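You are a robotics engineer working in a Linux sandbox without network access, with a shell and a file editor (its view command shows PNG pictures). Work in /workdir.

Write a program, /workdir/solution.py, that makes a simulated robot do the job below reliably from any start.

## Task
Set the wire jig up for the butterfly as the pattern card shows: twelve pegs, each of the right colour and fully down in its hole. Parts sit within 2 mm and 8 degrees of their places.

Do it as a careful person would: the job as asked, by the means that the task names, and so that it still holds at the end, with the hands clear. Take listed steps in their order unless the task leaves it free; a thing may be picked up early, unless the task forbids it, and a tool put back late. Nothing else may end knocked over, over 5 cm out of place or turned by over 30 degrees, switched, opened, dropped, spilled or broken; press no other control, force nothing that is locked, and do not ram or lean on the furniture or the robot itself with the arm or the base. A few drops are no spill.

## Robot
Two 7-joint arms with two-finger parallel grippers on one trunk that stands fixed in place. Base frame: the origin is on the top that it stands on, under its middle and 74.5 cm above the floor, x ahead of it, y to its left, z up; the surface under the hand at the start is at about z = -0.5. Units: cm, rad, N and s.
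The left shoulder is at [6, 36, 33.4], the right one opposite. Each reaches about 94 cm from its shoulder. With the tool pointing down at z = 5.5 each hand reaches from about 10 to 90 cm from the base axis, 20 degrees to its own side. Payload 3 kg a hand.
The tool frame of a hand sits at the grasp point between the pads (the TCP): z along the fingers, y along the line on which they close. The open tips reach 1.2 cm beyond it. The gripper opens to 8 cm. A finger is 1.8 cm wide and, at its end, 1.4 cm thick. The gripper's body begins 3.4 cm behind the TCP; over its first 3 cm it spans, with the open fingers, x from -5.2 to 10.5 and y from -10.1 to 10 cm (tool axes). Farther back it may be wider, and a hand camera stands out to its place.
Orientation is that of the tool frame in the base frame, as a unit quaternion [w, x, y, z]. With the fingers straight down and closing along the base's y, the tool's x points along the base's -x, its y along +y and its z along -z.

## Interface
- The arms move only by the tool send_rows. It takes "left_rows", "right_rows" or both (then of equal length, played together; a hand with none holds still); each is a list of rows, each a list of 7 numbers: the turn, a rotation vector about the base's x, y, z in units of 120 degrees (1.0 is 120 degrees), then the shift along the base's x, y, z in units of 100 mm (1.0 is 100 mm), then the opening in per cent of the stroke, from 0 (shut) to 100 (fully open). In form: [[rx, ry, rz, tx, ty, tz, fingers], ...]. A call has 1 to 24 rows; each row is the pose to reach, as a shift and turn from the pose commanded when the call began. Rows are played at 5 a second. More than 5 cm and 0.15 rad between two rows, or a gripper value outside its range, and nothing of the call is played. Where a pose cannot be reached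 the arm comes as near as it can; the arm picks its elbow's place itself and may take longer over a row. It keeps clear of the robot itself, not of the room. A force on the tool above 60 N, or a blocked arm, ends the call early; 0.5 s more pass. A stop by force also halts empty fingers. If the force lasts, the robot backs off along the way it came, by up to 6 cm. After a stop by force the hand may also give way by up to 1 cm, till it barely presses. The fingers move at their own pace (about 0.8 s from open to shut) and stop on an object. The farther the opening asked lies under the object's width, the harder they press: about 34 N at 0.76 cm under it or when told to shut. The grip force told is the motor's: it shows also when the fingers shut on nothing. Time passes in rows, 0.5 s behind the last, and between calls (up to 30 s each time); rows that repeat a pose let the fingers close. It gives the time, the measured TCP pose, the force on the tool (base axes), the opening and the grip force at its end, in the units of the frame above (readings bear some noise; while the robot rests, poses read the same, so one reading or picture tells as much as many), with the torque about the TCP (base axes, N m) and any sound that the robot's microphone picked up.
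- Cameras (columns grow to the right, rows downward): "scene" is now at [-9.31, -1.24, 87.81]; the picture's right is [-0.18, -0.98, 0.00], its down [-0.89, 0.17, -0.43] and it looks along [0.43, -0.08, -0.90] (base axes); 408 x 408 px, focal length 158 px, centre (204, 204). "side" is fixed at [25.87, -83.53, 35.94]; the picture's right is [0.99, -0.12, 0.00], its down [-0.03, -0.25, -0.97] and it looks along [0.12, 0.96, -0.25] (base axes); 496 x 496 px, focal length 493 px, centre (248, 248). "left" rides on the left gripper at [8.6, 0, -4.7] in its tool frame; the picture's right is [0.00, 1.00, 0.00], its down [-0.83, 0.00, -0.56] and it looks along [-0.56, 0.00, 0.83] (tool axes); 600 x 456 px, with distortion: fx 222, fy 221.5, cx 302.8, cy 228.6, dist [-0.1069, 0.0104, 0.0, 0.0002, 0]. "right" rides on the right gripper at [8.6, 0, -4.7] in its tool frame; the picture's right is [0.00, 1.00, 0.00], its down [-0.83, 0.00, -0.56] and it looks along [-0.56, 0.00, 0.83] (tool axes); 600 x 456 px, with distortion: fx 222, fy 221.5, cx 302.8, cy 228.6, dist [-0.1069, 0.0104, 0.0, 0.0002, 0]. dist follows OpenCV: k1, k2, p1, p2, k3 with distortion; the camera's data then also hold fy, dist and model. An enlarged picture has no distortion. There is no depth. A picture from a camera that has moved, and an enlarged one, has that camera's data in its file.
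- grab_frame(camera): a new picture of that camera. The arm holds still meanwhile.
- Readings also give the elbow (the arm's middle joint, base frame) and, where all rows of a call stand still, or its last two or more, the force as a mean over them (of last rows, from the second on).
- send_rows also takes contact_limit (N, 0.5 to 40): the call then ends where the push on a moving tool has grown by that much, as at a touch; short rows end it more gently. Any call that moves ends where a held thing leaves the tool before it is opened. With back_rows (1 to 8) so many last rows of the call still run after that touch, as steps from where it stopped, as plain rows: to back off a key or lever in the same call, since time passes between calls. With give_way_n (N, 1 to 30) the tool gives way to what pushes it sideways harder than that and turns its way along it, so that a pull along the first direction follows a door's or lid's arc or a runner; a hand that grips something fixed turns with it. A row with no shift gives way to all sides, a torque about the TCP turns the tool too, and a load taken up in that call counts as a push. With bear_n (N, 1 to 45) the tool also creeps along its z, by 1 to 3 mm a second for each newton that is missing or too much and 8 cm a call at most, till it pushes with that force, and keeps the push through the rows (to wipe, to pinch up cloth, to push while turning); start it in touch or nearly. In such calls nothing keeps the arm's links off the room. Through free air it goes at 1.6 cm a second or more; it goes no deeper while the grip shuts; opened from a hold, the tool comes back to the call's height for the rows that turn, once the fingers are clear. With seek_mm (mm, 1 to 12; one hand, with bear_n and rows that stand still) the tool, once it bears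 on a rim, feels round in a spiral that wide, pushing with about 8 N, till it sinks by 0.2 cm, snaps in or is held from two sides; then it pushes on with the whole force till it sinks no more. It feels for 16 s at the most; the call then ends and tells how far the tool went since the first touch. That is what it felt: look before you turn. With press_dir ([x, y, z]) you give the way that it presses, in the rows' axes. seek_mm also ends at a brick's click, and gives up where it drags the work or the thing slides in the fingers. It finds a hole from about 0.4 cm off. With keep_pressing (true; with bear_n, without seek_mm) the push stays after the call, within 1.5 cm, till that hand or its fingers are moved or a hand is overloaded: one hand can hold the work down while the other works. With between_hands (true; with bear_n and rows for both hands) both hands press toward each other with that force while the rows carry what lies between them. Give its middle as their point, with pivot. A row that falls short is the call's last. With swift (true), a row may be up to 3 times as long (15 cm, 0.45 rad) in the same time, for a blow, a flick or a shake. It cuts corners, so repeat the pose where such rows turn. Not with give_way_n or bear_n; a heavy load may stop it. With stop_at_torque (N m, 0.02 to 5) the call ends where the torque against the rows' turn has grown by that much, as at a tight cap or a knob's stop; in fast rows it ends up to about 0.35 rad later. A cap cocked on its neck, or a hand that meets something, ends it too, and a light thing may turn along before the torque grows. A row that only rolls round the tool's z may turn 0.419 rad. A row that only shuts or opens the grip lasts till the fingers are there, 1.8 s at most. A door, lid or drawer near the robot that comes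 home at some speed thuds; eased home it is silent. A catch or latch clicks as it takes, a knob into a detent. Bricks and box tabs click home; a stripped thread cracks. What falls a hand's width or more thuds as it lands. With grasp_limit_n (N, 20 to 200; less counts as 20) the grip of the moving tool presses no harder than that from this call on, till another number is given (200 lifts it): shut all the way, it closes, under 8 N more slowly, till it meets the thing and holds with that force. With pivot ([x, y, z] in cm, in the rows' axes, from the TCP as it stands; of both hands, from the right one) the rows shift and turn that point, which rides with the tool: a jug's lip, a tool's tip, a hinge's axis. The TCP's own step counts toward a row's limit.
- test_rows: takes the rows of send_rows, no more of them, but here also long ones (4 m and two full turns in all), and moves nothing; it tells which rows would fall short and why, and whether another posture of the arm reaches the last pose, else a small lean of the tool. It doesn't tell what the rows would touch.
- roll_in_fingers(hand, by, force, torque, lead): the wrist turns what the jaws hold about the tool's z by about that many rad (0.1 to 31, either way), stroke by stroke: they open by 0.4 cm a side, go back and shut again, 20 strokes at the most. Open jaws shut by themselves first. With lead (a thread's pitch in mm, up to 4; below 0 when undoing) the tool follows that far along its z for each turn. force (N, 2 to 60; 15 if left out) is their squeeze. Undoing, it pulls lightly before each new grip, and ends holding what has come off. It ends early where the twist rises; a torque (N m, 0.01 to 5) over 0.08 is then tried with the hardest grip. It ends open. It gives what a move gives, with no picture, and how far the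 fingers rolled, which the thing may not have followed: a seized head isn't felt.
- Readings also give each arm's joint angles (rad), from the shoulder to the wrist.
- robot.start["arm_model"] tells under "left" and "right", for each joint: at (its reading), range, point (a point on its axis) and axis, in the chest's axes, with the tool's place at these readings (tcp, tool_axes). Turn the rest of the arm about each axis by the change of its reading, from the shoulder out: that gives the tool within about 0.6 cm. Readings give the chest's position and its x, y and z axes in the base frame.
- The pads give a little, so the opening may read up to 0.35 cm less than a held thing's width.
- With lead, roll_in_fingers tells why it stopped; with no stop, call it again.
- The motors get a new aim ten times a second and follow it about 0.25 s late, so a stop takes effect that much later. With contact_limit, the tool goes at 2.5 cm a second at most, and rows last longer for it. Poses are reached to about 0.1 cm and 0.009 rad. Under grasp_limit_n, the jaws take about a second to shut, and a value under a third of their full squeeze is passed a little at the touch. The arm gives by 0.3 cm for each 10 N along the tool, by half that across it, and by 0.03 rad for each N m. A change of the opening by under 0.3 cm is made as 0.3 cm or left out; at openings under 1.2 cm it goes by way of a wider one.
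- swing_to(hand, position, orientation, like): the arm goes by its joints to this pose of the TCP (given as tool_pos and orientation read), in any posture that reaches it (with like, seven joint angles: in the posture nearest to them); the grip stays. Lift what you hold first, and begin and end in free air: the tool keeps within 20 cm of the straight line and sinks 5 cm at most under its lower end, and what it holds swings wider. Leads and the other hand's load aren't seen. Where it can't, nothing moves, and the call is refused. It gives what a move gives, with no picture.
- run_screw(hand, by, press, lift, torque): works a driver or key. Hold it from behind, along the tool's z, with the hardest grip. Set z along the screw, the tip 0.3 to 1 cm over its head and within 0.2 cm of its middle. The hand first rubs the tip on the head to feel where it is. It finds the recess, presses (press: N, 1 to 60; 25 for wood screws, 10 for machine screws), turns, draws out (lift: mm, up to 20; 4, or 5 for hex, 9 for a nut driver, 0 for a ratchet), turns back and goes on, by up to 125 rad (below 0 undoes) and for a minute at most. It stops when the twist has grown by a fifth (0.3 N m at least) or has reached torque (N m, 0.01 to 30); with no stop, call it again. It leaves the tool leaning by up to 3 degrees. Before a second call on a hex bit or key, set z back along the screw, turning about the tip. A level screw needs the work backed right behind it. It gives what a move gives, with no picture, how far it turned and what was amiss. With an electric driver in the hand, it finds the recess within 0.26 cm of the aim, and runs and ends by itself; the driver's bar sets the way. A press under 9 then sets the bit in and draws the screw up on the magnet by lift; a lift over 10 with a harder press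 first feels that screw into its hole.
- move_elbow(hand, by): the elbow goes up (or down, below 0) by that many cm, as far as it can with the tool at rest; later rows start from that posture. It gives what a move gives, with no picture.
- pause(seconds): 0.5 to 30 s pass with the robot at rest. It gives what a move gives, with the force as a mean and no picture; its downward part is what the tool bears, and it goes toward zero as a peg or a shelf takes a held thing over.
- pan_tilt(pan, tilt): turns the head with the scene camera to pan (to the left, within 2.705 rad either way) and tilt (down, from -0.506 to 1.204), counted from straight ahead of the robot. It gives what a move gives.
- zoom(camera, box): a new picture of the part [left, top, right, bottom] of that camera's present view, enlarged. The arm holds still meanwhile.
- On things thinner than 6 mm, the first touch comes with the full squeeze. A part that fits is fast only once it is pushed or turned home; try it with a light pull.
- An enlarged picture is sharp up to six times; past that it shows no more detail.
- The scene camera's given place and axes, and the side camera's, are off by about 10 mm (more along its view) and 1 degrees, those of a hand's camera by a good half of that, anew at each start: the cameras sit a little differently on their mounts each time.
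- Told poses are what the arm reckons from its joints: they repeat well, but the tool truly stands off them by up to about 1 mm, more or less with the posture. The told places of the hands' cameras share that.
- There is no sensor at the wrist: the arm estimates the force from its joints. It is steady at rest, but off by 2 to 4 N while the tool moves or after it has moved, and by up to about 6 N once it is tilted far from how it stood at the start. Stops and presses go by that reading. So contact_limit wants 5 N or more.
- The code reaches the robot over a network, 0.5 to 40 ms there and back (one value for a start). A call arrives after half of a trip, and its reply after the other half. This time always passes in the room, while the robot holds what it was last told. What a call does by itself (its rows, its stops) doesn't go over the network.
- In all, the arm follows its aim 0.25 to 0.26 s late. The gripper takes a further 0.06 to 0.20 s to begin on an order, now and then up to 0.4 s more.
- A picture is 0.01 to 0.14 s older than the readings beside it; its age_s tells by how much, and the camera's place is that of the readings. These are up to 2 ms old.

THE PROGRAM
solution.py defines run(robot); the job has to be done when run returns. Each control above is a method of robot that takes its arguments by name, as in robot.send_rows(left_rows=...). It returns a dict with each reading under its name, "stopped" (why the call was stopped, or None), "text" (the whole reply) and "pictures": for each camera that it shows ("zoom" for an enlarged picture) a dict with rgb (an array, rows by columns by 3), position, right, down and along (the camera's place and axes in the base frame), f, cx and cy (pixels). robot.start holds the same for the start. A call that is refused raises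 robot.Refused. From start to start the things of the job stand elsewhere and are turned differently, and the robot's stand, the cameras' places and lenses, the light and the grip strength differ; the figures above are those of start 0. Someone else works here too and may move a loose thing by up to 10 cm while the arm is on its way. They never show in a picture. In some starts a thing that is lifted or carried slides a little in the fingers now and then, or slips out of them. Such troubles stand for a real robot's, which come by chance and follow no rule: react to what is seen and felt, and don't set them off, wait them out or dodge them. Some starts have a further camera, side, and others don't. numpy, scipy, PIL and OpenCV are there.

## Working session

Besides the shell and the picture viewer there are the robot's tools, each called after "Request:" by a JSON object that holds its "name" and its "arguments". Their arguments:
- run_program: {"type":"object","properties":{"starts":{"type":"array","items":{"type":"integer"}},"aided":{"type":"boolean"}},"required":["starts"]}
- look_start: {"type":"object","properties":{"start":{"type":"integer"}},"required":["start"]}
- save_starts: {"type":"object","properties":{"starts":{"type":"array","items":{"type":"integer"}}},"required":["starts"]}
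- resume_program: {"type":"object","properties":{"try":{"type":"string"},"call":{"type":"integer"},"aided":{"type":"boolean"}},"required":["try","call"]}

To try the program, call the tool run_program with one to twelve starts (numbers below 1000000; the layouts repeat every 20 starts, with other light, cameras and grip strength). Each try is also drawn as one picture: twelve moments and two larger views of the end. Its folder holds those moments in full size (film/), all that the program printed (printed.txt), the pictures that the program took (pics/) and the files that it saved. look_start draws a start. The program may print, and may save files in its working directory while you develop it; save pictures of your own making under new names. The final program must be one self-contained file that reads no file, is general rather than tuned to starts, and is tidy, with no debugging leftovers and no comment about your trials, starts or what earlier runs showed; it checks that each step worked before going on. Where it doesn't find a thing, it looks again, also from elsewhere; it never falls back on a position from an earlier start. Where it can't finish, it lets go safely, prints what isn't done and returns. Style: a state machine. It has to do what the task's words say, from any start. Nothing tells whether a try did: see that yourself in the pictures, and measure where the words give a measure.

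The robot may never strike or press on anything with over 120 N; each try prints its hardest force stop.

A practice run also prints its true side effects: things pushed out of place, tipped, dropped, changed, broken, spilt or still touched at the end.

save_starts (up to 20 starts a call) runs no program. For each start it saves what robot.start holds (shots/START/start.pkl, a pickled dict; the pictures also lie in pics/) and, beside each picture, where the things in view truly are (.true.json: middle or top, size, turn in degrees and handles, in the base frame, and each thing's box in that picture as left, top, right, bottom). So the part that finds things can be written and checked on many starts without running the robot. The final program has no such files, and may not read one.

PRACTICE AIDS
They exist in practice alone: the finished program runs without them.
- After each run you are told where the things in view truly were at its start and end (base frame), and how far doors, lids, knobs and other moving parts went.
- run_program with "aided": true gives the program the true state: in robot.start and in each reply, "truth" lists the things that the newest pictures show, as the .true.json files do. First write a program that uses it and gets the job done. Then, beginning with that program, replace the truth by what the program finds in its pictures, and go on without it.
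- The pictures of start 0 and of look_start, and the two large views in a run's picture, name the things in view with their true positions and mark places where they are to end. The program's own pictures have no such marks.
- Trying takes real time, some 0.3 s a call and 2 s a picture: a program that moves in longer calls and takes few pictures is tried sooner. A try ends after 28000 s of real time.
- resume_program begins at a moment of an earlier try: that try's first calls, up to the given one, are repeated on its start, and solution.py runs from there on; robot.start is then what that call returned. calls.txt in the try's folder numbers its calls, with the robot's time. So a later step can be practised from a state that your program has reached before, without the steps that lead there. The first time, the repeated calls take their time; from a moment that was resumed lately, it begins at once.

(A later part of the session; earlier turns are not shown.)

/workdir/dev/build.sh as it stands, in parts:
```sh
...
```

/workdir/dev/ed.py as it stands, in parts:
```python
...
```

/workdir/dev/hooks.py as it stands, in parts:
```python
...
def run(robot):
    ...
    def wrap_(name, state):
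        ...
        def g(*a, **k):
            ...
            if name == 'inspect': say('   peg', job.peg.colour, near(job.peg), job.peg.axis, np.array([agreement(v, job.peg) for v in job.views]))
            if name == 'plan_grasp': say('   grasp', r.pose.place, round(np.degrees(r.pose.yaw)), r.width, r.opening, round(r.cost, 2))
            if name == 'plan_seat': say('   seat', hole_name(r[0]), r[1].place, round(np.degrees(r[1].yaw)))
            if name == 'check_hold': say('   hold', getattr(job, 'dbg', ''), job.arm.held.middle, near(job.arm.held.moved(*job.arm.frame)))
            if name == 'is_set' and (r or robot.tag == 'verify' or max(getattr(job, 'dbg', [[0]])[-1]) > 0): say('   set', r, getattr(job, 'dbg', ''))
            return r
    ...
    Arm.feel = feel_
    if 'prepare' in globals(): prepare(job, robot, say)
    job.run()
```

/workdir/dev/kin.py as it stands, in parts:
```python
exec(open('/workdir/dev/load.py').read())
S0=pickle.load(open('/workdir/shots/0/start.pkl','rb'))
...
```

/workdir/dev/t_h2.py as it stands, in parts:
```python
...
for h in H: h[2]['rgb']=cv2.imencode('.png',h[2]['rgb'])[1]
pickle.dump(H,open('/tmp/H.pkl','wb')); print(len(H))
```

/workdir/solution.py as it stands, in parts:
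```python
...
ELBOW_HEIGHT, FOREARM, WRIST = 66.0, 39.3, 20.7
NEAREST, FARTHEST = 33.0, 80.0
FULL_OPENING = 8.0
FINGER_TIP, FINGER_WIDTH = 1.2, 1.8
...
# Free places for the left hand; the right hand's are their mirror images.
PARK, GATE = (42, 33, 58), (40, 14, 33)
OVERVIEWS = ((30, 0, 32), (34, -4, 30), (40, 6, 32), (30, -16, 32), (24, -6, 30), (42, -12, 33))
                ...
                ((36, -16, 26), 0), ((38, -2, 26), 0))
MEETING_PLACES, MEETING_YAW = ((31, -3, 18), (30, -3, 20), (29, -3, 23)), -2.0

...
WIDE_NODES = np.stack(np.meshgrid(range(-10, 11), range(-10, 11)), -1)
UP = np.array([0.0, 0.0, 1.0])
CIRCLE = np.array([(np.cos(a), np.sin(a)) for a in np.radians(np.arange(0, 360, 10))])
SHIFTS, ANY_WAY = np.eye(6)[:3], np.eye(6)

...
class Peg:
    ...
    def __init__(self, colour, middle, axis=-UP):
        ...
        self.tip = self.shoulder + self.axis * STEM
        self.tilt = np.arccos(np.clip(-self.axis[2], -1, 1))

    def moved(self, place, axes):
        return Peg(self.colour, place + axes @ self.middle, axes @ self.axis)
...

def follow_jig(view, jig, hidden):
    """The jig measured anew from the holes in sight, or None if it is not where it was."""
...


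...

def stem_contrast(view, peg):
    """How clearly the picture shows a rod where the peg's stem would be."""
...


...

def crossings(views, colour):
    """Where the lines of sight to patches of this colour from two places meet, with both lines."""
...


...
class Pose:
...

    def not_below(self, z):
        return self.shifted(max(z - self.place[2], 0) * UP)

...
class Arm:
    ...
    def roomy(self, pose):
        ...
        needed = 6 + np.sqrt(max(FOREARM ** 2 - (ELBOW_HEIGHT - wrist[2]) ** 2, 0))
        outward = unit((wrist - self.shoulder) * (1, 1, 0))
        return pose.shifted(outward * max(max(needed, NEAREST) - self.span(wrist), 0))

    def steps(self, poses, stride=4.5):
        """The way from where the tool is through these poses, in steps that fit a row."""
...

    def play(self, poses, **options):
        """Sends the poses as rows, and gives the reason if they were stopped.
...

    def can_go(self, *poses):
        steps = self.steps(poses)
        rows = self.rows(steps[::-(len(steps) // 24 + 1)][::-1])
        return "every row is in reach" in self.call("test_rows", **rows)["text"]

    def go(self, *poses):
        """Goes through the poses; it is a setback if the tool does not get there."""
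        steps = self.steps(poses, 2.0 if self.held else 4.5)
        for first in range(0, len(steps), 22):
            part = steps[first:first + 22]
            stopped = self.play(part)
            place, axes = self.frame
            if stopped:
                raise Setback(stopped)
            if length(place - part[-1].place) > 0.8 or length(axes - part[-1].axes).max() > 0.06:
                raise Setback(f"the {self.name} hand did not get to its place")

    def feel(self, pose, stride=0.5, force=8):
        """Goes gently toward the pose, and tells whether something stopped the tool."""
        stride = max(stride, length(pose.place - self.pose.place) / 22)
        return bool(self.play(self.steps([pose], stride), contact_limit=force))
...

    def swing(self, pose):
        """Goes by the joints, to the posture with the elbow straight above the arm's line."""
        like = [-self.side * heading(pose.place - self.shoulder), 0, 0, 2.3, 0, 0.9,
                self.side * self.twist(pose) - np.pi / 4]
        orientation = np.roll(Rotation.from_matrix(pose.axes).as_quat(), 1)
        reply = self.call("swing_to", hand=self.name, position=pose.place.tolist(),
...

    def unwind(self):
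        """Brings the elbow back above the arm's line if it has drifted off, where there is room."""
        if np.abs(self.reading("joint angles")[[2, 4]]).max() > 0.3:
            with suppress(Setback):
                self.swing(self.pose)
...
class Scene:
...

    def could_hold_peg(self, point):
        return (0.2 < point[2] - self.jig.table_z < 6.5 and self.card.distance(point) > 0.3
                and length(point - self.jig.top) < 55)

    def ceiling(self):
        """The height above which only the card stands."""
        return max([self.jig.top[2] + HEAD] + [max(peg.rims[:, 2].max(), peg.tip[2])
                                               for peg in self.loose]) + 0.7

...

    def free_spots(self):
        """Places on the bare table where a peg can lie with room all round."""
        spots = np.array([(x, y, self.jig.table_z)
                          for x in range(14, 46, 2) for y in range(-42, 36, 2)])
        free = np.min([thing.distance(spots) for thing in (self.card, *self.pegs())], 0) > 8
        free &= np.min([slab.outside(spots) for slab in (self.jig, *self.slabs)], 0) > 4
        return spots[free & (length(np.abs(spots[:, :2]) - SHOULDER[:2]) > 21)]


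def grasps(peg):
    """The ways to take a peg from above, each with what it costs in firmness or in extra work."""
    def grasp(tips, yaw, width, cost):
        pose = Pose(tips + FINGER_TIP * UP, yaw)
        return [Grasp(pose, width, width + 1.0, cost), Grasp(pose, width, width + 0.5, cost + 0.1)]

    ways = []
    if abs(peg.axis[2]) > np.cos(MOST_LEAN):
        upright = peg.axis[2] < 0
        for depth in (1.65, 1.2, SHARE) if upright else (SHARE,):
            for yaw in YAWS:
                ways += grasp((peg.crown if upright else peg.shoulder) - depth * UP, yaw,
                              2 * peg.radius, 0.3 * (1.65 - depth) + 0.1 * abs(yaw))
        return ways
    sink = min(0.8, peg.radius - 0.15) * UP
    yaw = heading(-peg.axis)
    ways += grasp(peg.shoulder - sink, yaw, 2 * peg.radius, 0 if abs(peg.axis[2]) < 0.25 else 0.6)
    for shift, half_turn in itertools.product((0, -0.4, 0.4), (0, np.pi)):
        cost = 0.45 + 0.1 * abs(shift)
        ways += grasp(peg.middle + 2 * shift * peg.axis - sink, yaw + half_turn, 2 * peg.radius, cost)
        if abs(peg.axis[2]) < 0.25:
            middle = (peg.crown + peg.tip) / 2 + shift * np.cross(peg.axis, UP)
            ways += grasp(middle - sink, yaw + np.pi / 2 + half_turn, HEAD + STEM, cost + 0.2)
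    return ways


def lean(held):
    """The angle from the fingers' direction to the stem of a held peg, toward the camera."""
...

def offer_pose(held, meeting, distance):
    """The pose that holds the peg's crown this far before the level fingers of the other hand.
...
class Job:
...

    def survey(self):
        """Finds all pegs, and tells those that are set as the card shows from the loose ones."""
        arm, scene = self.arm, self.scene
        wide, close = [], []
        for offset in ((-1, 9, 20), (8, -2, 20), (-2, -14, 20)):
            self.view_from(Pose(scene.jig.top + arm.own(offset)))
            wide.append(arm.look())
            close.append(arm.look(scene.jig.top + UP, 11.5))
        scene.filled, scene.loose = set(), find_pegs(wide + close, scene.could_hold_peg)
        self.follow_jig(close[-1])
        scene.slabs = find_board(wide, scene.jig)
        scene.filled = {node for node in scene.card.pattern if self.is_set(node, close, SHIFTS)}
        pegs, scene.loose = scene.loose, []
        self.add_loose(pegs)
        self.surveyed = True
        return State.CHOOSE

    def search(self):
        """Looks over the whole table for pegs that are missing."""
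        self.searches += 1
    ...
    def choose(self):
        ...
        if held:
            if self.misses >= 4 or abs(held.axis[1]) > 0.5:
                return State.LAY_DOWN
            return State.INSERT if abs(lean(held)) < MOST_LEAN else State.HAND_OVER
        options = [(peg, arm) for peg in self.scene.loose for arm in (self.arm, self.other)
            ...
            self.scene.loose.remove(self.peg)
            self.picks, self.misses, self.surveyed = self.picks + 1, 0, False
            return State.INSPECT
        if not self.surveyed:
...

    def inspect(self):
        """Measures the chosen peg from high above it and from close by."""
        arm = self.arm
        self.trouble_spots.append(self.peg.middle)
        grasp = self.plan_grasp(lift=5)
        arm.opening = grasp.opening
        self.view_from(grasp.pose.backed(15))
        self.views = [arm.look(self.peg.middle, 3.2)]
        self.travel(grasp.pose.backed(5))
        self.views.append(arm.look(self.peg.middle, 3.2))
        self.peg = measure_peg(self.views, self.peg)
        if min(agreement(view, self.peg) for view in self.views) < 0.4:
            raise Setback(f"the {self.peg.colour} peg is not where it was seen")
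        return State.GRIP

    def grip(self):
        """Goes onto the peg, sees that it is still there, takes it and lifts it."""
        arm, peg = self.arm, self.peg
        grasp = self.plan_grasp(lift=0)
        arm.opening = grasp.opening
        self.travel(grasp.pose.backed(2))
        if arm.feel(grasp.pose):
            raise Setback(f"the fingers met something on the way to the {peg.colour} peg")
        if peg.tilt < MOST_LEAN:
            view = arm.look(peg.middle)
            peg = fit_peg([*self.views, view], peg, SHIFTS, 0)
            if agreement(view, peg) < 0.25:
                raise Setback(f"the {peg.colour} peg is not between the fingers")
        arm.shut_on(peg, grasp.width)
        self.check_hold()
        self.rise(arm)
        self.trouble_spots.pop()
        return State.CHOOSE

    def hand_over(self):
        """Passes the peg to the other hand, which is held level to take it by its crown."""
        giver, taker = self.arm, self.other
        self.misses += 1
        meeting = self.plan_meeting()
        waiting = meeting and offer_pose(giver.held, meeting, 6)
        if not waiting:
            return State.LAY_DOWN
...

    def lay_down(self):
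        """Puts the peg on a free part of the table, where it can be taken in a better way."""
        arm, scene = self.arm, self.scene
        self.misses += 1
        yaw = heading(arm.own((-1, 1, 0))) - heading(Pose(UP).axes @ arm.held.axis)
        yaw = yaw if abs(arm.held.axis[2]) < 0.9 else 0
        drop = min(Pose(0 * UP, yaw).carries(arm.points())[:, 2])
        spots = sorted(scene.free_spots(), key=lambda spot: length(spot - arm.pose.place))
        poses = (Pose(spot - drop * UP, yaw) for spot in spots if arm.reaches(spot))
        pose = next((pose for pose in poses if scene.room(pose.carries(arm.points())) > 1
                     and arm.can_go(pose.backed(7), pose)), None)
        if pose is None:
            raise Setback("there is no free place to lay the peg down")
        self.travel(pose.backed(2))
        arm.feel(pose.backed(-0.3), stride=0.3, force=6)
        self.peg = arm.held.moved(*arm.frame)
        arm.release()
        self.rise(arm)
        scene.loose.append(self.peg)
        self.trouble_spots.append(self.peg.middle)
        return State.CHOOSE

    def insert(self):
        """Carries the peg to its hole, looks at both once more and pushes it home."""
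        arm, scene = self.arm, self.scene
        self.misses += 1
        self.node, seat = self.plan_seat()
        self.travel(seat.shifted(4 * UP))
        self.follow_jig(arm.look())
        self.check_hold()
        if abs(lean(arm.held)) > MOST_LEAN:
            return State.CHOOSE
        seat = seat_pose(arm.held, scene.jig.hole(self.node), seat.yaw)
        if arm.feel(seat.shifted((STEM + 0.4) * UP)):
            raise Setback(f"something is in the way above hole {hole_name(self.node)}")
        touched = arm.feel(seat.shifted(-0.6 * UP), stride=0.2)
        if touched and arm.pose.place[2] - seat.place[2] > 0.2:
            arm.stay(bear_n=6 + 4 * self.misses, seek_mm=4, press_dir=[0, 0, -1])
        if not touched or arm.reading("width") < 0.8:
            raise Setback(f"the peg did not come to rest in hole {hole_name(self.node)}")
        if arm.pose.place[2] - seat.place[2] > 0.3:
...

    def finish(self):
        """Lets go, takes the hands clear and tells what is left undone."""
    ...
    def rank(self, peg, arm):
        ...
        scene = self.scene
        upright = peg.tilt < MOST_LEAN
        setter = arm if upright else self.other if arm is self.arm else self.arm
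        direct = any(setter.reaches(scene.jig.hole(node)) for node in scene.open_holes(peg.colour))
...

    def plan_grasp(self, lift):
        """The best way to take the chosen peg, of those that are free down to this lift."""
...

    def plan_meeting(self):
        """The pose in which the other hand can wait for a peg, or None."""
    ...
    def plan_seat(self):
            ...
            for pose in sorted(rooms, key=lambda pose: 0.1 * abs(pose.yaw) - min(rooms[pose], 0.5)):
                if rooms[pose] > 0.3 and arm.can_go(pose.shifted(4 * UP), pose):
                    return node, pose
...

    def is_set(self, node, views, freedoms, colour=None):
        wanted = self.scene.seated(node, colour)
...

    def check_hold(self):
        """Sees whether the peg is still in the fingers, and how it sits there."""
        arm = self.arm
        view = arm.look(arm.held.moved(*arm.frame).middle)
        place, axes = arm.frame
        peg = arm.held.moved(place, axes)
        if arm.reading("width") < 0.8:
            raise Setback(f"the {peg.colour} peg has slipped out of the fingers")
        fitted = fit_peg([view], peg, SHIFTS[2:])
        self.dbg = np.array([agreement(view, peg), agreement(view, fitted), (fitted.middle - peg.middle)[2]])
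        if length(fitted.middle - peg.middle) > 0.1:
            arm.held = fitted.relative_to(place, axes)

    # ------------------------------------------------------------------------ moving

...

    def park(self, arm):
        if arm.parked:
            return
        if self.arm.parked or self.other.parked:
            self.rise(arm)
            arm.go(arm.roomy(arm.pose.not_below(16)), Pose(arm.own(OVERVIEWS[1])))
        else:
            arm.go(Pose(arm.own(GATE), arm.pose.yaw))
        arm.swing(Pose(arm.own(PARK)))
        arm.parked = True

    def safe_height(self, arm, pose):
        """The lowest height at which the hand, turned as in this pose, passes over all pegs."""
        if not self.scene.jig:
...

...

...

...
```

View /workdir/v/a.png

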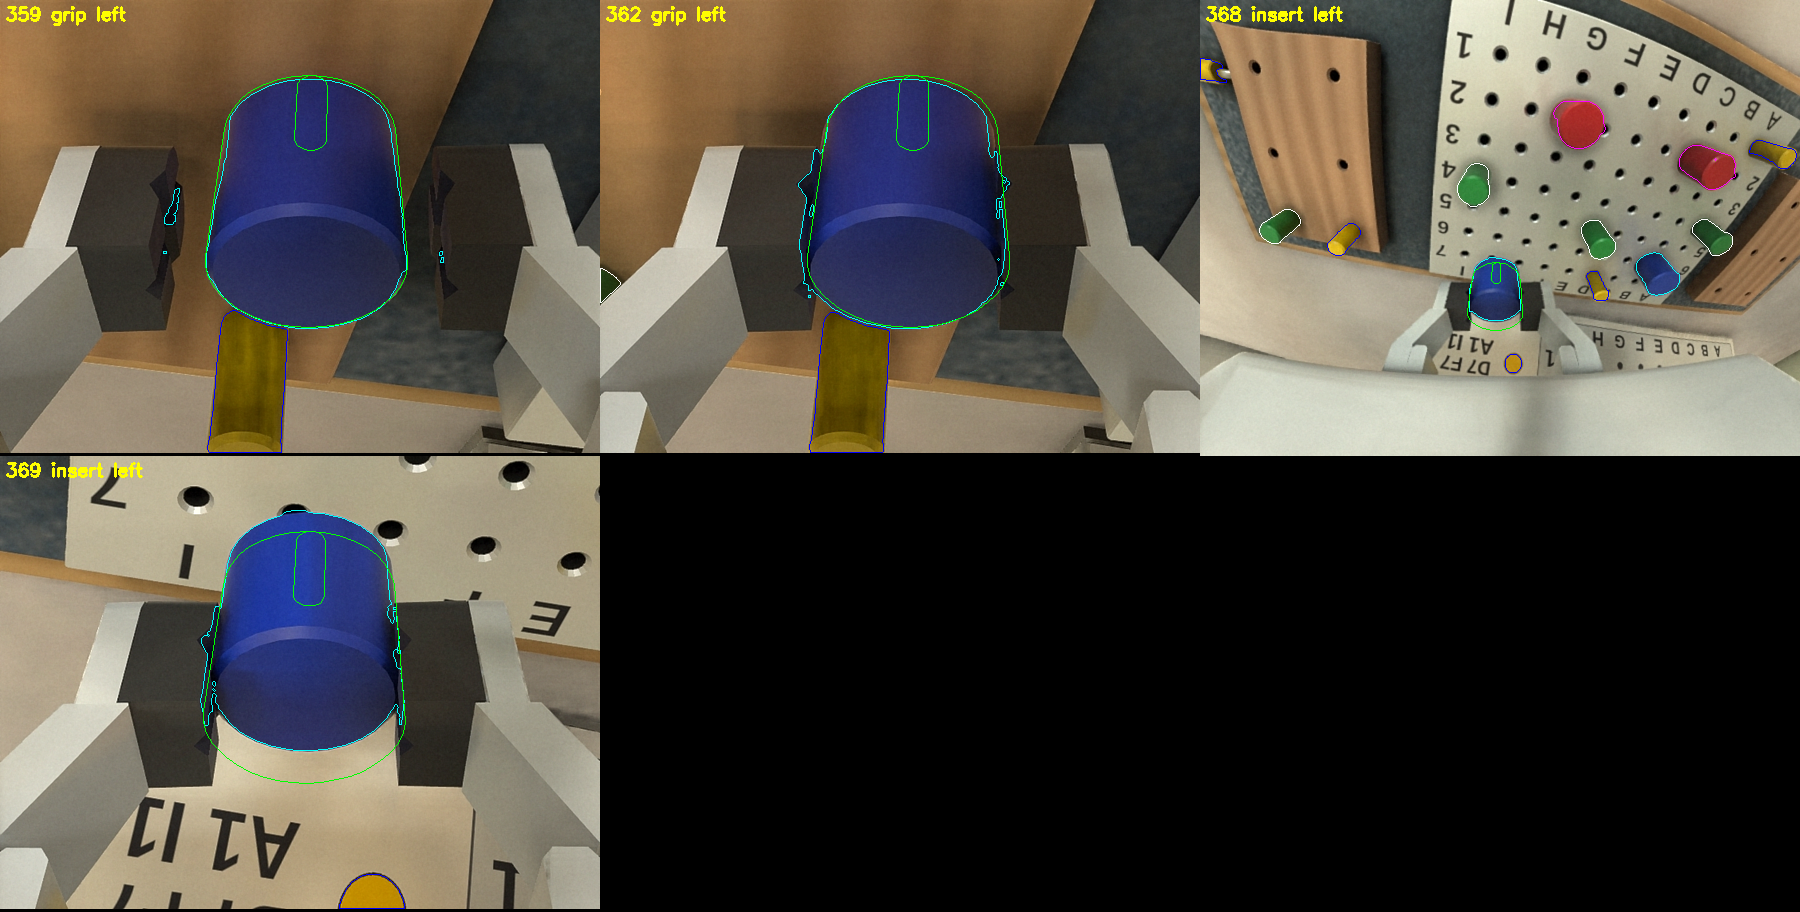

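```bash
cd /workdir && cat > dev/t_h3.py <<'E'
exec(open('/workdir/dev/load.py').read())
H=pickle.load(open('/tmp/H.pkl','rb'))
def edge_support(view,peg):
    points,normals=peg.outline(view.place)
    sh=view.sample(view.shades,points[:,None]+np.array([[-W],[W]])*normals[:,None])
    return np.average(np.minimum(length(sh[:,0]-sh[:,1]),CL),weights=normals[:,2]**2)/CL
V=[]
for r,n,picture,fr,white,axes,place,p,t in H:
    picture['rgb']=cv2.imdecode(picture['rgb'],1); v=View(picture,np.zeros(6),white); v.axes,v.place=axes,place; v.shades; del v.smooth
    V.append((r,n,v,Peg(*p),Peg(*t)))
for W,CL in ((0.04,0.4),(0.06,0.6),(0.06,1.0)):
  print(W,CL); E=[];M=[]
  for r,n,v,p,t in V:
    dz=np.arange(-1.5,0.8,0.05); p0=Peg(p.colour,[*p.middle[:2],t.middle[2]],p.axis)
    s=np.array([edge_support(v,Peg(p.colour,p0.middle+d*UP,p.axis)) for d in dz]); b=dz[s.argmax()]
    near=s[np.abs(dz)<0.17].max(); far=s[np.abs(dz)>0.3].max(); E.append(b); M.append((near,far))
    if abs(b)>0.17 or near-far<0.1: print('  ',r[5:],n,p.colour,round(b,2),round(near,2),round(far,2),p.middle-t.middle,round(np.degrees(p.tilt)),round(np.degrees(t.tilt)))
  print(np.mean(E),np.std(E),np.percentile(M,[0,5,50,95,100],axis=0).T)
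E
python3 dev/t_h3.py
```

```text
0.04 0.4
   011_start8 464 yellow 0.2 0.6 0.74 [ 0.42 -1.02  0.2 ] 99 90
   011_start8 468 yellow 0.15 0.79 0.75 [ 0.44 -1.07  0.18] 99 90
   011_start8 502 yellow -0.2 0.76 0.72 [ 0.15 -0.13 -0.08] 0 11
   011_start8 957 yellow -0.05 0.88 0.8 [ 0.04 -0.06 -0.04] 0 5
   011_start8 1636 yellow 0.1 0.9 0.86 [0.05 0.   0.06] 0 0
-0.001307189542482329 0.06882480183046877 [[0.6  0.79 0.98 1.   1.  ]
 [0.32 0.41 0.62 0.76 0.86]]
0.06 0.6
   010_start16 265 yellow -0.2 1.0 0.56 [ 0.34  0.12 -0.13] 0 4
   011_start8 464 yellow 0.2 0.61 0.74 [ 0.42 -1.02  0.2 ] 99 90
   011_start8 468 yellow 0.15 0.85 0.77 [ 0.44 -1.07  0.18] 99 90
   011_start8 502 yellow -0.2 0.75 0.75 [ 0.15 -0.13 -0.08] 0 11
-0.004248366013070567 0.07229833625633905 [[0.58 0.78 0.98 1.   1.  ]
 [0.3  0.38 0.6  0.77 0.85]]
0.06 1.0
   011_start14 400 blue 0.2 0.81 0.61 [ 0.01 -0.02  0.07] 0 1
   011_start14 498 red 0.1 0.45 0.41 [-0.01  0.02 -1.1 ] 84 90
   011_start8 464 yellow 0.2 0.5 0.66 [ 0.42 -1.02  0.2 ] 99 90
   011_start8 502 yellow -0.2 0.69 0.61 [ 0.15 -0.13 -0.08] 0 11
0.002614379084968655 0.07316175330172932 [[0.45 0.67 0.92 0.99 1.  ]
 [0.21 0.29 0.44 0.65 0.71]]
```

```bash
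cd /workdir && cat > /tmp/q.py <<'EE'
exec(open('/workdir/dev/ed.py').read())
sub(A,"PARK, GATE = (42, 33, 58), (40, 14, 33)","PARK, GATE, HUB = (42, 33, 58), (40, 14, 33), (31, -2, 30)")
sub(A,"MEETING_PLACES,","LAYING_PLACE = (14, 0, 0)\nMEETING_PLACES,")
sub(A,"NEAREST, FARTHEST","ELBOW_TURN = 0.45\nNEAREST, FARTHEST")
# pegs
between(C,"def stem_contrast","def crossings",'''def end_support(view, peg):
    """How strong the edges are, from 0 to 1, along the upper and lower end of the outline."""
    points, normals = peg.outline(view.place)
    shades = view.sample(view.shades, points + np.reshape([-0.06, 0.06], (2, 1, 1)) * normals)
    return np.average(np.minimum(length(shades[0] - shades[1]) / 0.6, 1),
                      weights=normals[:, 2] ** 2)


def stem_evidence(view, peg):
    """Above zero if a rod shows where the stem would be, below if none does, zero if hidden."""
    sight = unit(view.place - peg.tip)
    spine = peg.shoulder + np.outer(np.linspace(0.15, 0.9, 9), peg.axis)
    sideways = np.outer(np.linspace(-0.42, 0.42, 15), unit(np.cross(peg.axis, sight)))
    shades = view.sample(view.shades, spine[:, None] + sideways)
    contrast = length(shades[:, 4:-4, None] - shades[:, None, [0, -1]]).min(2).mean(1)
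    sight_lines = spine[:, None] + np.outer(np.arange(0.8, 4, 0.2), sight)
    clear = (peg.distance(sight_lines).min(1) > 0) & view.shows(spine)
    return min(np.percentile(contrast[clear], 30) - 0.3, 0.3) if clear.sum() >= 4 else 0.0


def measure_peg(views, guess):
    """Fits a peg in whatever way it lies, and sees at which end its stem is."""
    def merit(fit):
        return np.mean([agreement(view, fit) for view in views])

    colour = guess.colour
    free = max((fit_peg(views, Peg(colour, guess.middle, axis), ANY_WAY, 7)
                for axis in (guess.axis, (1, 0, 0), (1, 1, 0), (0, 1, 0), (-1, 1, 0))), key=merit)
    bonuses = {free: 0, fit_peg(views, Peg(colour, guess.middle), SHIFTS): 0.08}
    if abs(free.axis[2]) < 0.4:
        bonuses[fit_peg(views, Peg(colour, free.middle, free.axis * FLAT), LEVEL, 0)] = 0.08
    peg = max(bonuses, key=lambda fit: merit(fit) + bonuses[fit])
    peg = max(peg, peg.reversed(), key=lambda way: sum(stem_evidence(view, way) for view in views)
              - 0.01 * way.axis[2])
    return fit_peg(views, peg, SHIFTS, 0)


''')
sub(A,"SHIFTS, ANY_WAY = np.eye(6)[:3], np.eye(6)","SHIFTS, LEVEL, ANY_WAY = np.eye(6)[:3], np.eye(6)[[0, 1, 2, 5]], np.eye(6)")
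sub(A,"UP = np.array([0.0, 0.0, 1.0])","UP, FLAT = np.array([0.0, 0.0, 1.0]), np.array([1.0, 1.0, 0.0])")
# arms
sub(D,'''    def not_below(self, z):
        return self.shifted(max(z - self.place[2], 0) * UP)''','''    def raised(self, height):
        return self.shifted(height * UP)

    def not_below(self, z):
        return self.raised(max(z - self.place[2], 0))''')
between(D,"    def steps(self","    def play(",'''    def steps(self, poses, stride=4.5, angle=0.13):
        """The way from where the tool is through these poses, in steps that fit a row."""
        wound = self.side * (self.reading("joint angles")[6] + np.pi / 4)
        twists = [wound + wrap(self.twist(self.pose) - wound), *map(self.twist, poses)]
        corners = np.array([[*pose.place, self.easy_yaw(pose.place) + twist, pose.pitch]
                            for pose, twist in zip((self.pose, *poses), twists)])
        steps = []
        for a, b in zip(corners, corners[1:]):
            count = int(max(length((b - a)[:3]) / stride, length((b - a)[3:]) / angle)) + 1
            steps += [Pose(x[:3], *x[3:]) for x in np.linspace(a, b, count + 1)[1:]]
        return steps

    def rows(self, poses):
        place, axes = self.frame
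        rows, last = [], np.zeros(3)
        for pose in poses:
            rotation = Rotation.from_matrix(pose.axes @ axes.T).as_rotvec()
            if length(rotation - last) > np.pi:
                rotation -= 2 * np.pi * unit(rotation)
            rows.append([*rotation / np.radians(120), *(pose.place - place - self.slack) / 10,
                         100 * self.opening / FULL_OPENING])
            last = rotation
        return {f"{self.name}_rows": np.array(rows).tolist()}

''')
between(D,"    def can_go(","    def feel(",'''    def can_go(self, *poses):
        rows = self.rows(self.steps(poses, stride=25, angle=1.0))
        return "every row is in reach" in self.call("test_rows", **rows)["text"]

    def is_at(self, pose):
        place, axes = self.frame
        return length(place - pose.place) < 0.8 and length(axes - pose.axes).max() < 0.06

    def go(self, *poses):
        """Goes through the poses; it is a setback if the tool does not get there."""
        steps = self.steps(poses, 2.0 if self.held else 4.5)
        for first in range(0, len(steps), MOST_ROWS):
            part = steps[first:first + MOST_ROWS]
            stopped = self.play(part)
            if stopped or not self.is_at(part[-1]):
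                raise Setback(stopped or f"the {self.name} hand did not get to its place")

''')
sub(D,"self.pose.place) / 22)","self.pose.place) / MOST_ROWS)")
sub(A,"FULL_OPENING = 8.0","FULL_OPENING, MOST_ROWS = 8.0, 22")
between(D,"    def swing(self","        orientation = np.roll",'''    def swing(self, pose):
        """Goes by the joints, to the posture with the elbow up and turned a little inward."""
        like = [-self.side * heading(pose.place - self.shoulder) - ELBOW_TURN, 0, ELBOW_TURN, 2.3,
                0, 0.9, self.side * self.twist(pose) - np.pi / 4]
''')
between(D,"    def unwind(self","            with suppress",'''    def unwind(self):
        """Brings the elbow back if it has drifted off, where there is room for that."""
        if not -0.15 < self.reading("joint angles")[2] - ELBOW_TURN < 0.5:
''')
sub(D,"(wrist - self.shoulder) * (1, 1, 0)","(wrist - self.shoulder) * FLAT")
# plan
between(E,"    def could_hold_peg","    def ceiling",'''    def could_hold_peg(self, point):
        """Whether the head of a peg that rests on something could be at this point."""
        support = max((slab.top[2] for slab in (self.jig, *self.slabs) if slab.outside(point) < 2),
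                      default=self.jig.table_z)
        return (self.jig.table_z < point[2] < support + 2.9 and self.card.distance(point) > 0.2
                and length(point - self.jig.top) < 55)

''')
between(E,"    def free_spots","def lean(",'''    def free_spots(self):
        """Places on the bare table where a peg can lie with room all round, the handiest first."""
        spots = np.array([(x, y, self.jig.table_z)
                          for x in range(8, 42, 3) for y in range(-42, 24, 3)])
        free = np.min([thing.distance(spots) for thing in (self.card, *self.pegs())], 0) > 7
        free &= np.min([slab.outside(spots) for slab in (self.jig, *self.slabs)], 0) > 3.5
        free &= length(np.abs(spots[:, :2]) - SHOULDER[:2]) > 23
        return sorted(spots[free], key=lambda spot: length(spot - LAYING_PLACE))


def grasps(peg):
    """The ways to take a peg from above, each with what it costs in firmness or in extra work."""
    def add(tips, yaw, width, cost, pitch=0.0):
        pose = Pose(tips, yaw, pitch).raised(FINGER_TIP + 0.6 * pitch)
        ways.extend(Grasp(pose, width, width + play, cost + 0.2 * (1 - play)) for play in (1, 0.5))

    ways = []
    if abs(peg.axis[2]) > np.cos(MOST_LEAN):
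        top, depths = (peg.crown, (1.65, 1.2, SHARE)) if peg.upright else (peg.shoulder, (SHARE,))
        for depth, yaw in itertools.product(depths, YAWS):
            add(top - depth * UP, yaw, 2 * peg.radius, 0.3 * (1.65 - depth) + 0.1 * abs(yaw))
        return ways
    sink, yaw = min(0.8, peg.radius - 0.15) * UP, heading(-peg.axis)
    level = abs(peg.axis[2]) < 0.25
    add(peg.shoulder - sink, yaw, 2 * peg.radius, 0 if level else 0.6)
    for shift, half_turn, pitch in itertools.product((0, -0.4, 0.4), (0, np.pi), (0, 0.5)):
        cost = 0.45 + 0.1 * abs(shift) + pitch
        add(peg.middle + 2 * shift * peg.axis - sink, yaw + half_turn, 2 * peg.radius, cost, pitch)
        if level:
            middle = (peg.crown + peg.tip) / 2 + shift * np.cross(peg.axis, UP)
            add(middle - sink, yaw + np.pi / 2 + half_turn, HEAD + STEM, cost + 0.3, pitch)
    return ways


''')
sub(A,"        self.tilt = np.arccos(np.clip(-self.axis[2], -1, 1))\n","        self.tilt = np.arccos(np.clip(-self.axis[2], -1, 1))\n        self.upright = self.tilt < MOST_LEAN\n")
sub(E,"def offer_pose(",'''def laying_pose(held, spot, direction):
    """The pose that has the held peg on the spot, as level as may be, its stem in this direction."""
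    pitch = 0 if abs(held.axis[1]) > 0.5 else np.clip(-lean(held) % np.pi - np.pi / 2, -0.2, 0.5)
    pose = Pose(spot, direction - heading(Pose(spot, 0, pitch).axes @ held.axis), pitch)
    points = pose.carries(np.vstack([hand_points(0), held.rims, held.tip]))
    return pose.raised(spot[2] - points[:, 2].min())


def offer_pose(''')
# job
between(F,"    def survey(","    def search(",'''    def survey(self):
        """Finds the loose pegs, and sees whether those that were set still stand in their holes."""
        arm, scene = self.arm, self.scene
        wide, close = [], []
        for offset in ((-3, 9, 19), (6, -2, 19), (-4, -14, 19)):
            self.view_from(Pose(scene.jig.top + arm.own(offset), 0, 0.25))
            wide.append(arm.look())
            close.append(arm.look(scene.jig.top + UP, 11.5))
        scene.slabs = find_board(wide, scene.jig)
        scene.loose = find_pegs(wide + close, scene.could_hold_peg)
        self.follow_jig(close[-1])
        scene.filled = {node for node in scene.filled
                        if self.stands(scene.seated(node), close, slack=0.35)}
        pegs, scene.loose = scene.loose, []
        self.add_loose(pegs)
        self.surveyed = True
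        return State.CHOOSE

''')
sub(F,"            self.picks, self.misses, self.surveyed = self.picks + 1, 0, False\n","            self.picks, self.misses = self.picks + 1, 0\n")
between(F,"    def inspect(","    def hand_over(",'''    def inspect(self):
        """Measures the chosen peg from both sides and from close by."""
        arm, scene = self.arm, self.scene
        self.trouble_spots.append(self.peg.middle)
        grasp = self.plan_grasp(lift=5)
        arm.opening, self.views = grasp.opening, []
        for aside, height in ((8, 13), (-8, 13), (0, 5)):
            place = grasp.pose.shifted(aside * grasp.pose.axes[:, 1]).raised(height)
            way = self.route(arm.roomy(place) if aside else place)
            if way:
                arm.go(*way)
                self.views.append(arm.look(self.peg.middle, 3.2))
        if len(self.views) < 2:
            raise Setback(f"the {self.peg.colour} peg cannot be seen from two sides")
        self.peg = measure_peg(self.views, self.peg)
        if sum(agreement(view, self.peg) > 0.4 for view in self.views) < 2:
            raise Setback(f"the {self.peg.colour} peg is not where it was seen")
        for node in scene.open_holes(self.peg.colour):
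            if self.peg.tilt < 0.1 and length(self.peg.middle - scene.seated(node).middle) < 0.2:
                scene.filled.add(node)
                self.trouble_spots.pop()
                return State.CHOOSE
        return State.GRIP

    def grip(self):
        """Goes onto the peg, measures it once more between the fingers, takes it and lifts it."""
        arm, peg = self.arm, self.peg
        grasp = self.plan_grasp(lift=0)
        arm.opening, self.surveyed = grasp.opening, False
        self.travel(grasp.pose.raised(2))
        if arm.feel(grasp.pose):
            if arm.pose.place[2] - grasp.pose.place[2] > 0.3:
                raise Setback(f"the fingers met something on the way to the {peg.colour} peg")
            arm.go(arm.pose.raised(0.1))
        arm.shut_on(fit_peg([*self.views, arm.look(peg.middle)], peg, SHIFTS, 0), grasp.width)
        self.rise(arm)
        self.trouble_spots.pop()
        return State.CHOOSE

''')
between(F,"    def lay_down(","    def finish(",'''    def lay_down(self):
        """Puts the peg on a free part of the table, where it can be taken in a better way."""
        arm = self.arm
        pose = self.plan_laying()
        self.travel(pose.raised(2))
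        arm.feel(pose.raised(-0.4), stride=0.3, force=6)
        arm.release()
        self.rise(arm)
        return State.SURVEY

    def insert(self):
        """Carries the peg to its hole, looks at both once more and pushes it home."""
        def height():
            return arm.pose.place[2] - seat.place[2]

        arm, scene = self.arm, self.scene
        self.node, seat = self.plan_seat()
        self.travel(seat.raised(4))
        self.follow_jig(arm.look())
        self.check_hold()
        seat = seat_pose(arm.held, scene.jig.hole(self.node), seat.yaw)
        if arm.feel(seat.raised(STEM + 0.5)):
            raise Setback(f"something is in the way above hole {hole_name(self.node)}")
        touched = arm.feel(seat.raised(-0.6), stride=0.2)
        if height() > 0.7:
            arm.stay(bear_n=10, seek_mm=2 + 2 * self.misses, press_dir=[0, 0, -1])
        if 0.25 < height() <= 0.7:
            arm.feel(arm.pose.raised(-1.5), stride=0.15, force=25)
        if not touched or arm.reading("width") < 0.8:
            raise Setback(f"the peg did not come to rest in hole {hole_name(self.node)}")
        if height() > 0.5:
            self.rise(arm)
            return State.CHOOSE
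        self.peg = scene.seated(self.node, arm.held.colour)
        arm.release()
        self.surveyed = False
        return State.VERIFY

    def verify(self):
        """Sees whether the peg stands fully down in the hole."""
        self.arm.go(self.arm.pose.raised(5))
        if not self.stands(self.peg, [self.arm.look(self.peg.middle)], slack=0.2):
            raise Setback(f"the peg does not stand in hole {hole_name(self.node)}")
        if self.node in self.scene.card.pattern:
            self.scene.filled.add(self.node)
        else:
            self.scene.loose.append(self.peg)
        return State.CHOOSE

    def recover(self):
        """Draws the hands back, so that everything can be looked at anew."""
        for arm in (self.other, self.arm):
            if arm.opening == 0 and (not arm.held or arm.reading("width") < 0.8):
                arm.release()
        self.park(self.other)
        self.unpark(self.arm)
        self.withdraw(self.arm)
        return State.FIND_JIG

''')
sub(F,'''            if self.misses >= 4 or abs(held.axis[1]) > 0.5:
                return State.LAY_DOWN
''','''            self.misses += 1
            if self.misses > 3 or abs(held.axis[1]) > 0.5:
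                return State.LAY_DOWN
''')
sub(F,"        self.misses += 1\n        meeting","        meeting")
sub(F,"        upright = peg.tilt < MOST_LEAN\n","        upright = peg.upright\n")
between(F,"    def plan_grasp(","    def plan_meeting",'''    def gets_to(self, pose):
        """Whether the hand can come down to this pose, with some play toward the other arm's foot."""
        arm = self.arm
        hub = arm.own((*HUB[:2], 18))
        nearer = pose.shifted(0.7 * unit((self.other.shoulder - pose.place) * FLAT))
        return abs(arm.twist(pose)) < 2.9 and arm.can_go(
            Pose(hub, arm.pose.yaw), Pose(hub, pose.yaw), nearer.raised(7), nearer, pose)

    def plan_grasp(self, lift):
        """The best way to take the chosen peg, of those that are free down to this lift."""
        def room(grasp, height):
            points = grasp.pose.raised(height).carries(shapes[grasp.opening])
            return self.scene.room(points, floor=self.peg.lowest() + 0.4)

        ways, tried = grasps(self.peg), set()
        shapes = {opening: hand_points(opening) for opening in {grasp.opening for grasp in ways}}
        for grasp in sorted(ways, key=lambda grasp: grasp.cost - min(room(grasp, 0), 0.5)):
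            if room(grasp, lift) > 0.05 and grasp.pose not in tried:
                if self.gets_to(grasp.pose):
                    return grasp
                tried.add(grasp.pose)
        raise Setback(f"there is no room to take the {self.peg.colour} peg")

    def plan_laying(self):
        """The pose for laying the held peg down, so that it can be taken again by its shoulder."""
        arm, scene = self.arm, self.scene
        spots = filter(arm.reaches, scene.free_spots())
        for spot, yaw in itertools.product(spots, (0, -arm.side * np.pi / 2, np.pi)):
            poses = laying_pose(arm.held, spot, yaw + np.pi), Pose(spot, yaw).raised(FINGER_TIP)
            if all(scene.room(pose.carries(hand_points(4))) > 0.8 and self.gets_to(pose)
                   for pose in poses):
                return poses[0]
        raise Setback("there is no free place to lay the peg down")

''')
sub(F,"rooms[pose] > 0.3 and arm.can_go(pose.shifted(4 * UP), pose)","rooms[pose] > 0.3 and self.gets_to(pose)")
between(F,"    def is_set(","    def follow_jig",'''    def stands(self, wanted, views, slack):
        """Whether the views show a peg, crown up, where this one is wanted."""
        peg = fit_peg(views, wanted, SHIFTS[:len(views) + 1], 0)
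        self.dbg = (peg.colour, peg.middle - wanted.middle, np.array([agreement(view, peg) for view in views]))
        return (np.median([agreement(view, peg) for view in views]) > 0.45
                and sum(stem_evidence(view, peg.reversed()) for view in views) <= 0
                and length(peg.middle - wanted.middle) < slack)

''')
between(F,"    def check_hold(","    # ------------------------------------------------------------------------ moving",'''    def check_hold(self):
        """Sees whether the peg is still in the fingers, and how far it has slid in them."""
        arm = self.arm
        peg = arm.held.moved(*arm.frame)
        view = arm.look(peg.middle)
        if arm.reading("width") < 0.8:
            raise Setback(f"the {peg.colour} peg has slipped out of the fingers")
        slid = max((Peg(peg.colour, peg.middle + slide * UP, peg.axis)
                    for slide in np.arange(-1.5, 1.1, 0.05)), key=lambda fit: end_support(view, fit))
        self.dbg = np.array([end_support(view, peg), end_support(view, slid), (slid.middle - peg.middle)[2]])
        if end_support(view, slid) > end_support(view, peg) + 0.25:
            arm.held = slid.relative_to(*arm.frame)

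''')
between(F,"    def park(","    def safe_height",'''    def park(self, arm):
        if arm.parked:
            return
        if self.arm.parked or self.other.parked:
            self.withdraw(arm)
        else:
            arm.go(Pose(arm.own(GATE), arm.pose.yaw))
        arm.swing(Pose(arm.own(PARK)))
        arm.parked = True

    def withdraw(self, arm):
        """Takes the hand up to the middle of the workplace."""
        self.rise(arm)
        arm.go(arm.roomy(arm.pose.not_below(12)), Pose(arm.own(HUB), arm.pose.yaw))
        arm.swing(Pose(arm.own(HUB)))

''')
between(F,"    def travel(","    def pass_peg",'''    def route(self, goal):
        """A way over the pegs and past the card to the goal, or to as near above it; or None."""
        arm, card = self.arm, self.scene.card
        self.rise(arm)
        start, goal = arm.pose, goal.not_below(self.safe_height(arm, goal))
        ways = [[goal]]
        for z in (12, 20, 32):
            hub = arm.own((*HUB[:2], z))
            ways += [[start.not_below(z), *via, goal.not_below(z), goal]
                     for via in ([], [Pose(hub, start.yaw), Pose(hub, goal.yaw)])]
        points = arm.points()
        for way in ways:
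            swept = np.vstack([pose.carries(points) for pose in arm.steps(way)])
            if (not card or card.distance(swept).min() > 0.3) and arm.can_go(*way):
                return way
        return None

    def travel(self, goal):
        way = self.route(goal)
        if not way:
            raise Setback(f"the {self.arm.name} hand finds no free way")
        self.arm.go(*way)

    def view_from(self, pose):
        self.travel(self.arm.roomy(pose))
        self.arm.unwind()

''')
sub(F,"        taker.look(giver.held.moved(*giver.frame).middle)\n        for distance in (2, 0):","        for distance in (2, 0):")
sub(F,"            taker.look(giver.held.moved(*giver.frame).middle)\n","")
H='/workdir/dev/hooks.py'
sub(H,"name == 'is_set' and (r or robot.tag == 'verify' or max(getattr(job, 'dbg', [[0]])[-1]) > 0)","name == 'stands' and (not r or robot.tag == 'verify')")
sub(H,"'is_set'","'stands'")
sub(H,"round(np.degrees(r.pose.yaw)), r.width","round(np.degrees(r.pose.yaw)), r.pose.pitch, r.width")
sub(H,"    if 'prepare' in globals()","    globals()['MOST_ROWS_'] = 0\n    if 'prepare' in globals()")
sub(H,"    globals()['MOST_ROWS_'] = 0\n","")
EE
python3 /tmp/q.py && dev/build.sh && python3 -m pyflakes solution.py 2>&1 | head
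```

```text
1513 solution.py
python3.13: No module named pyflakes
```

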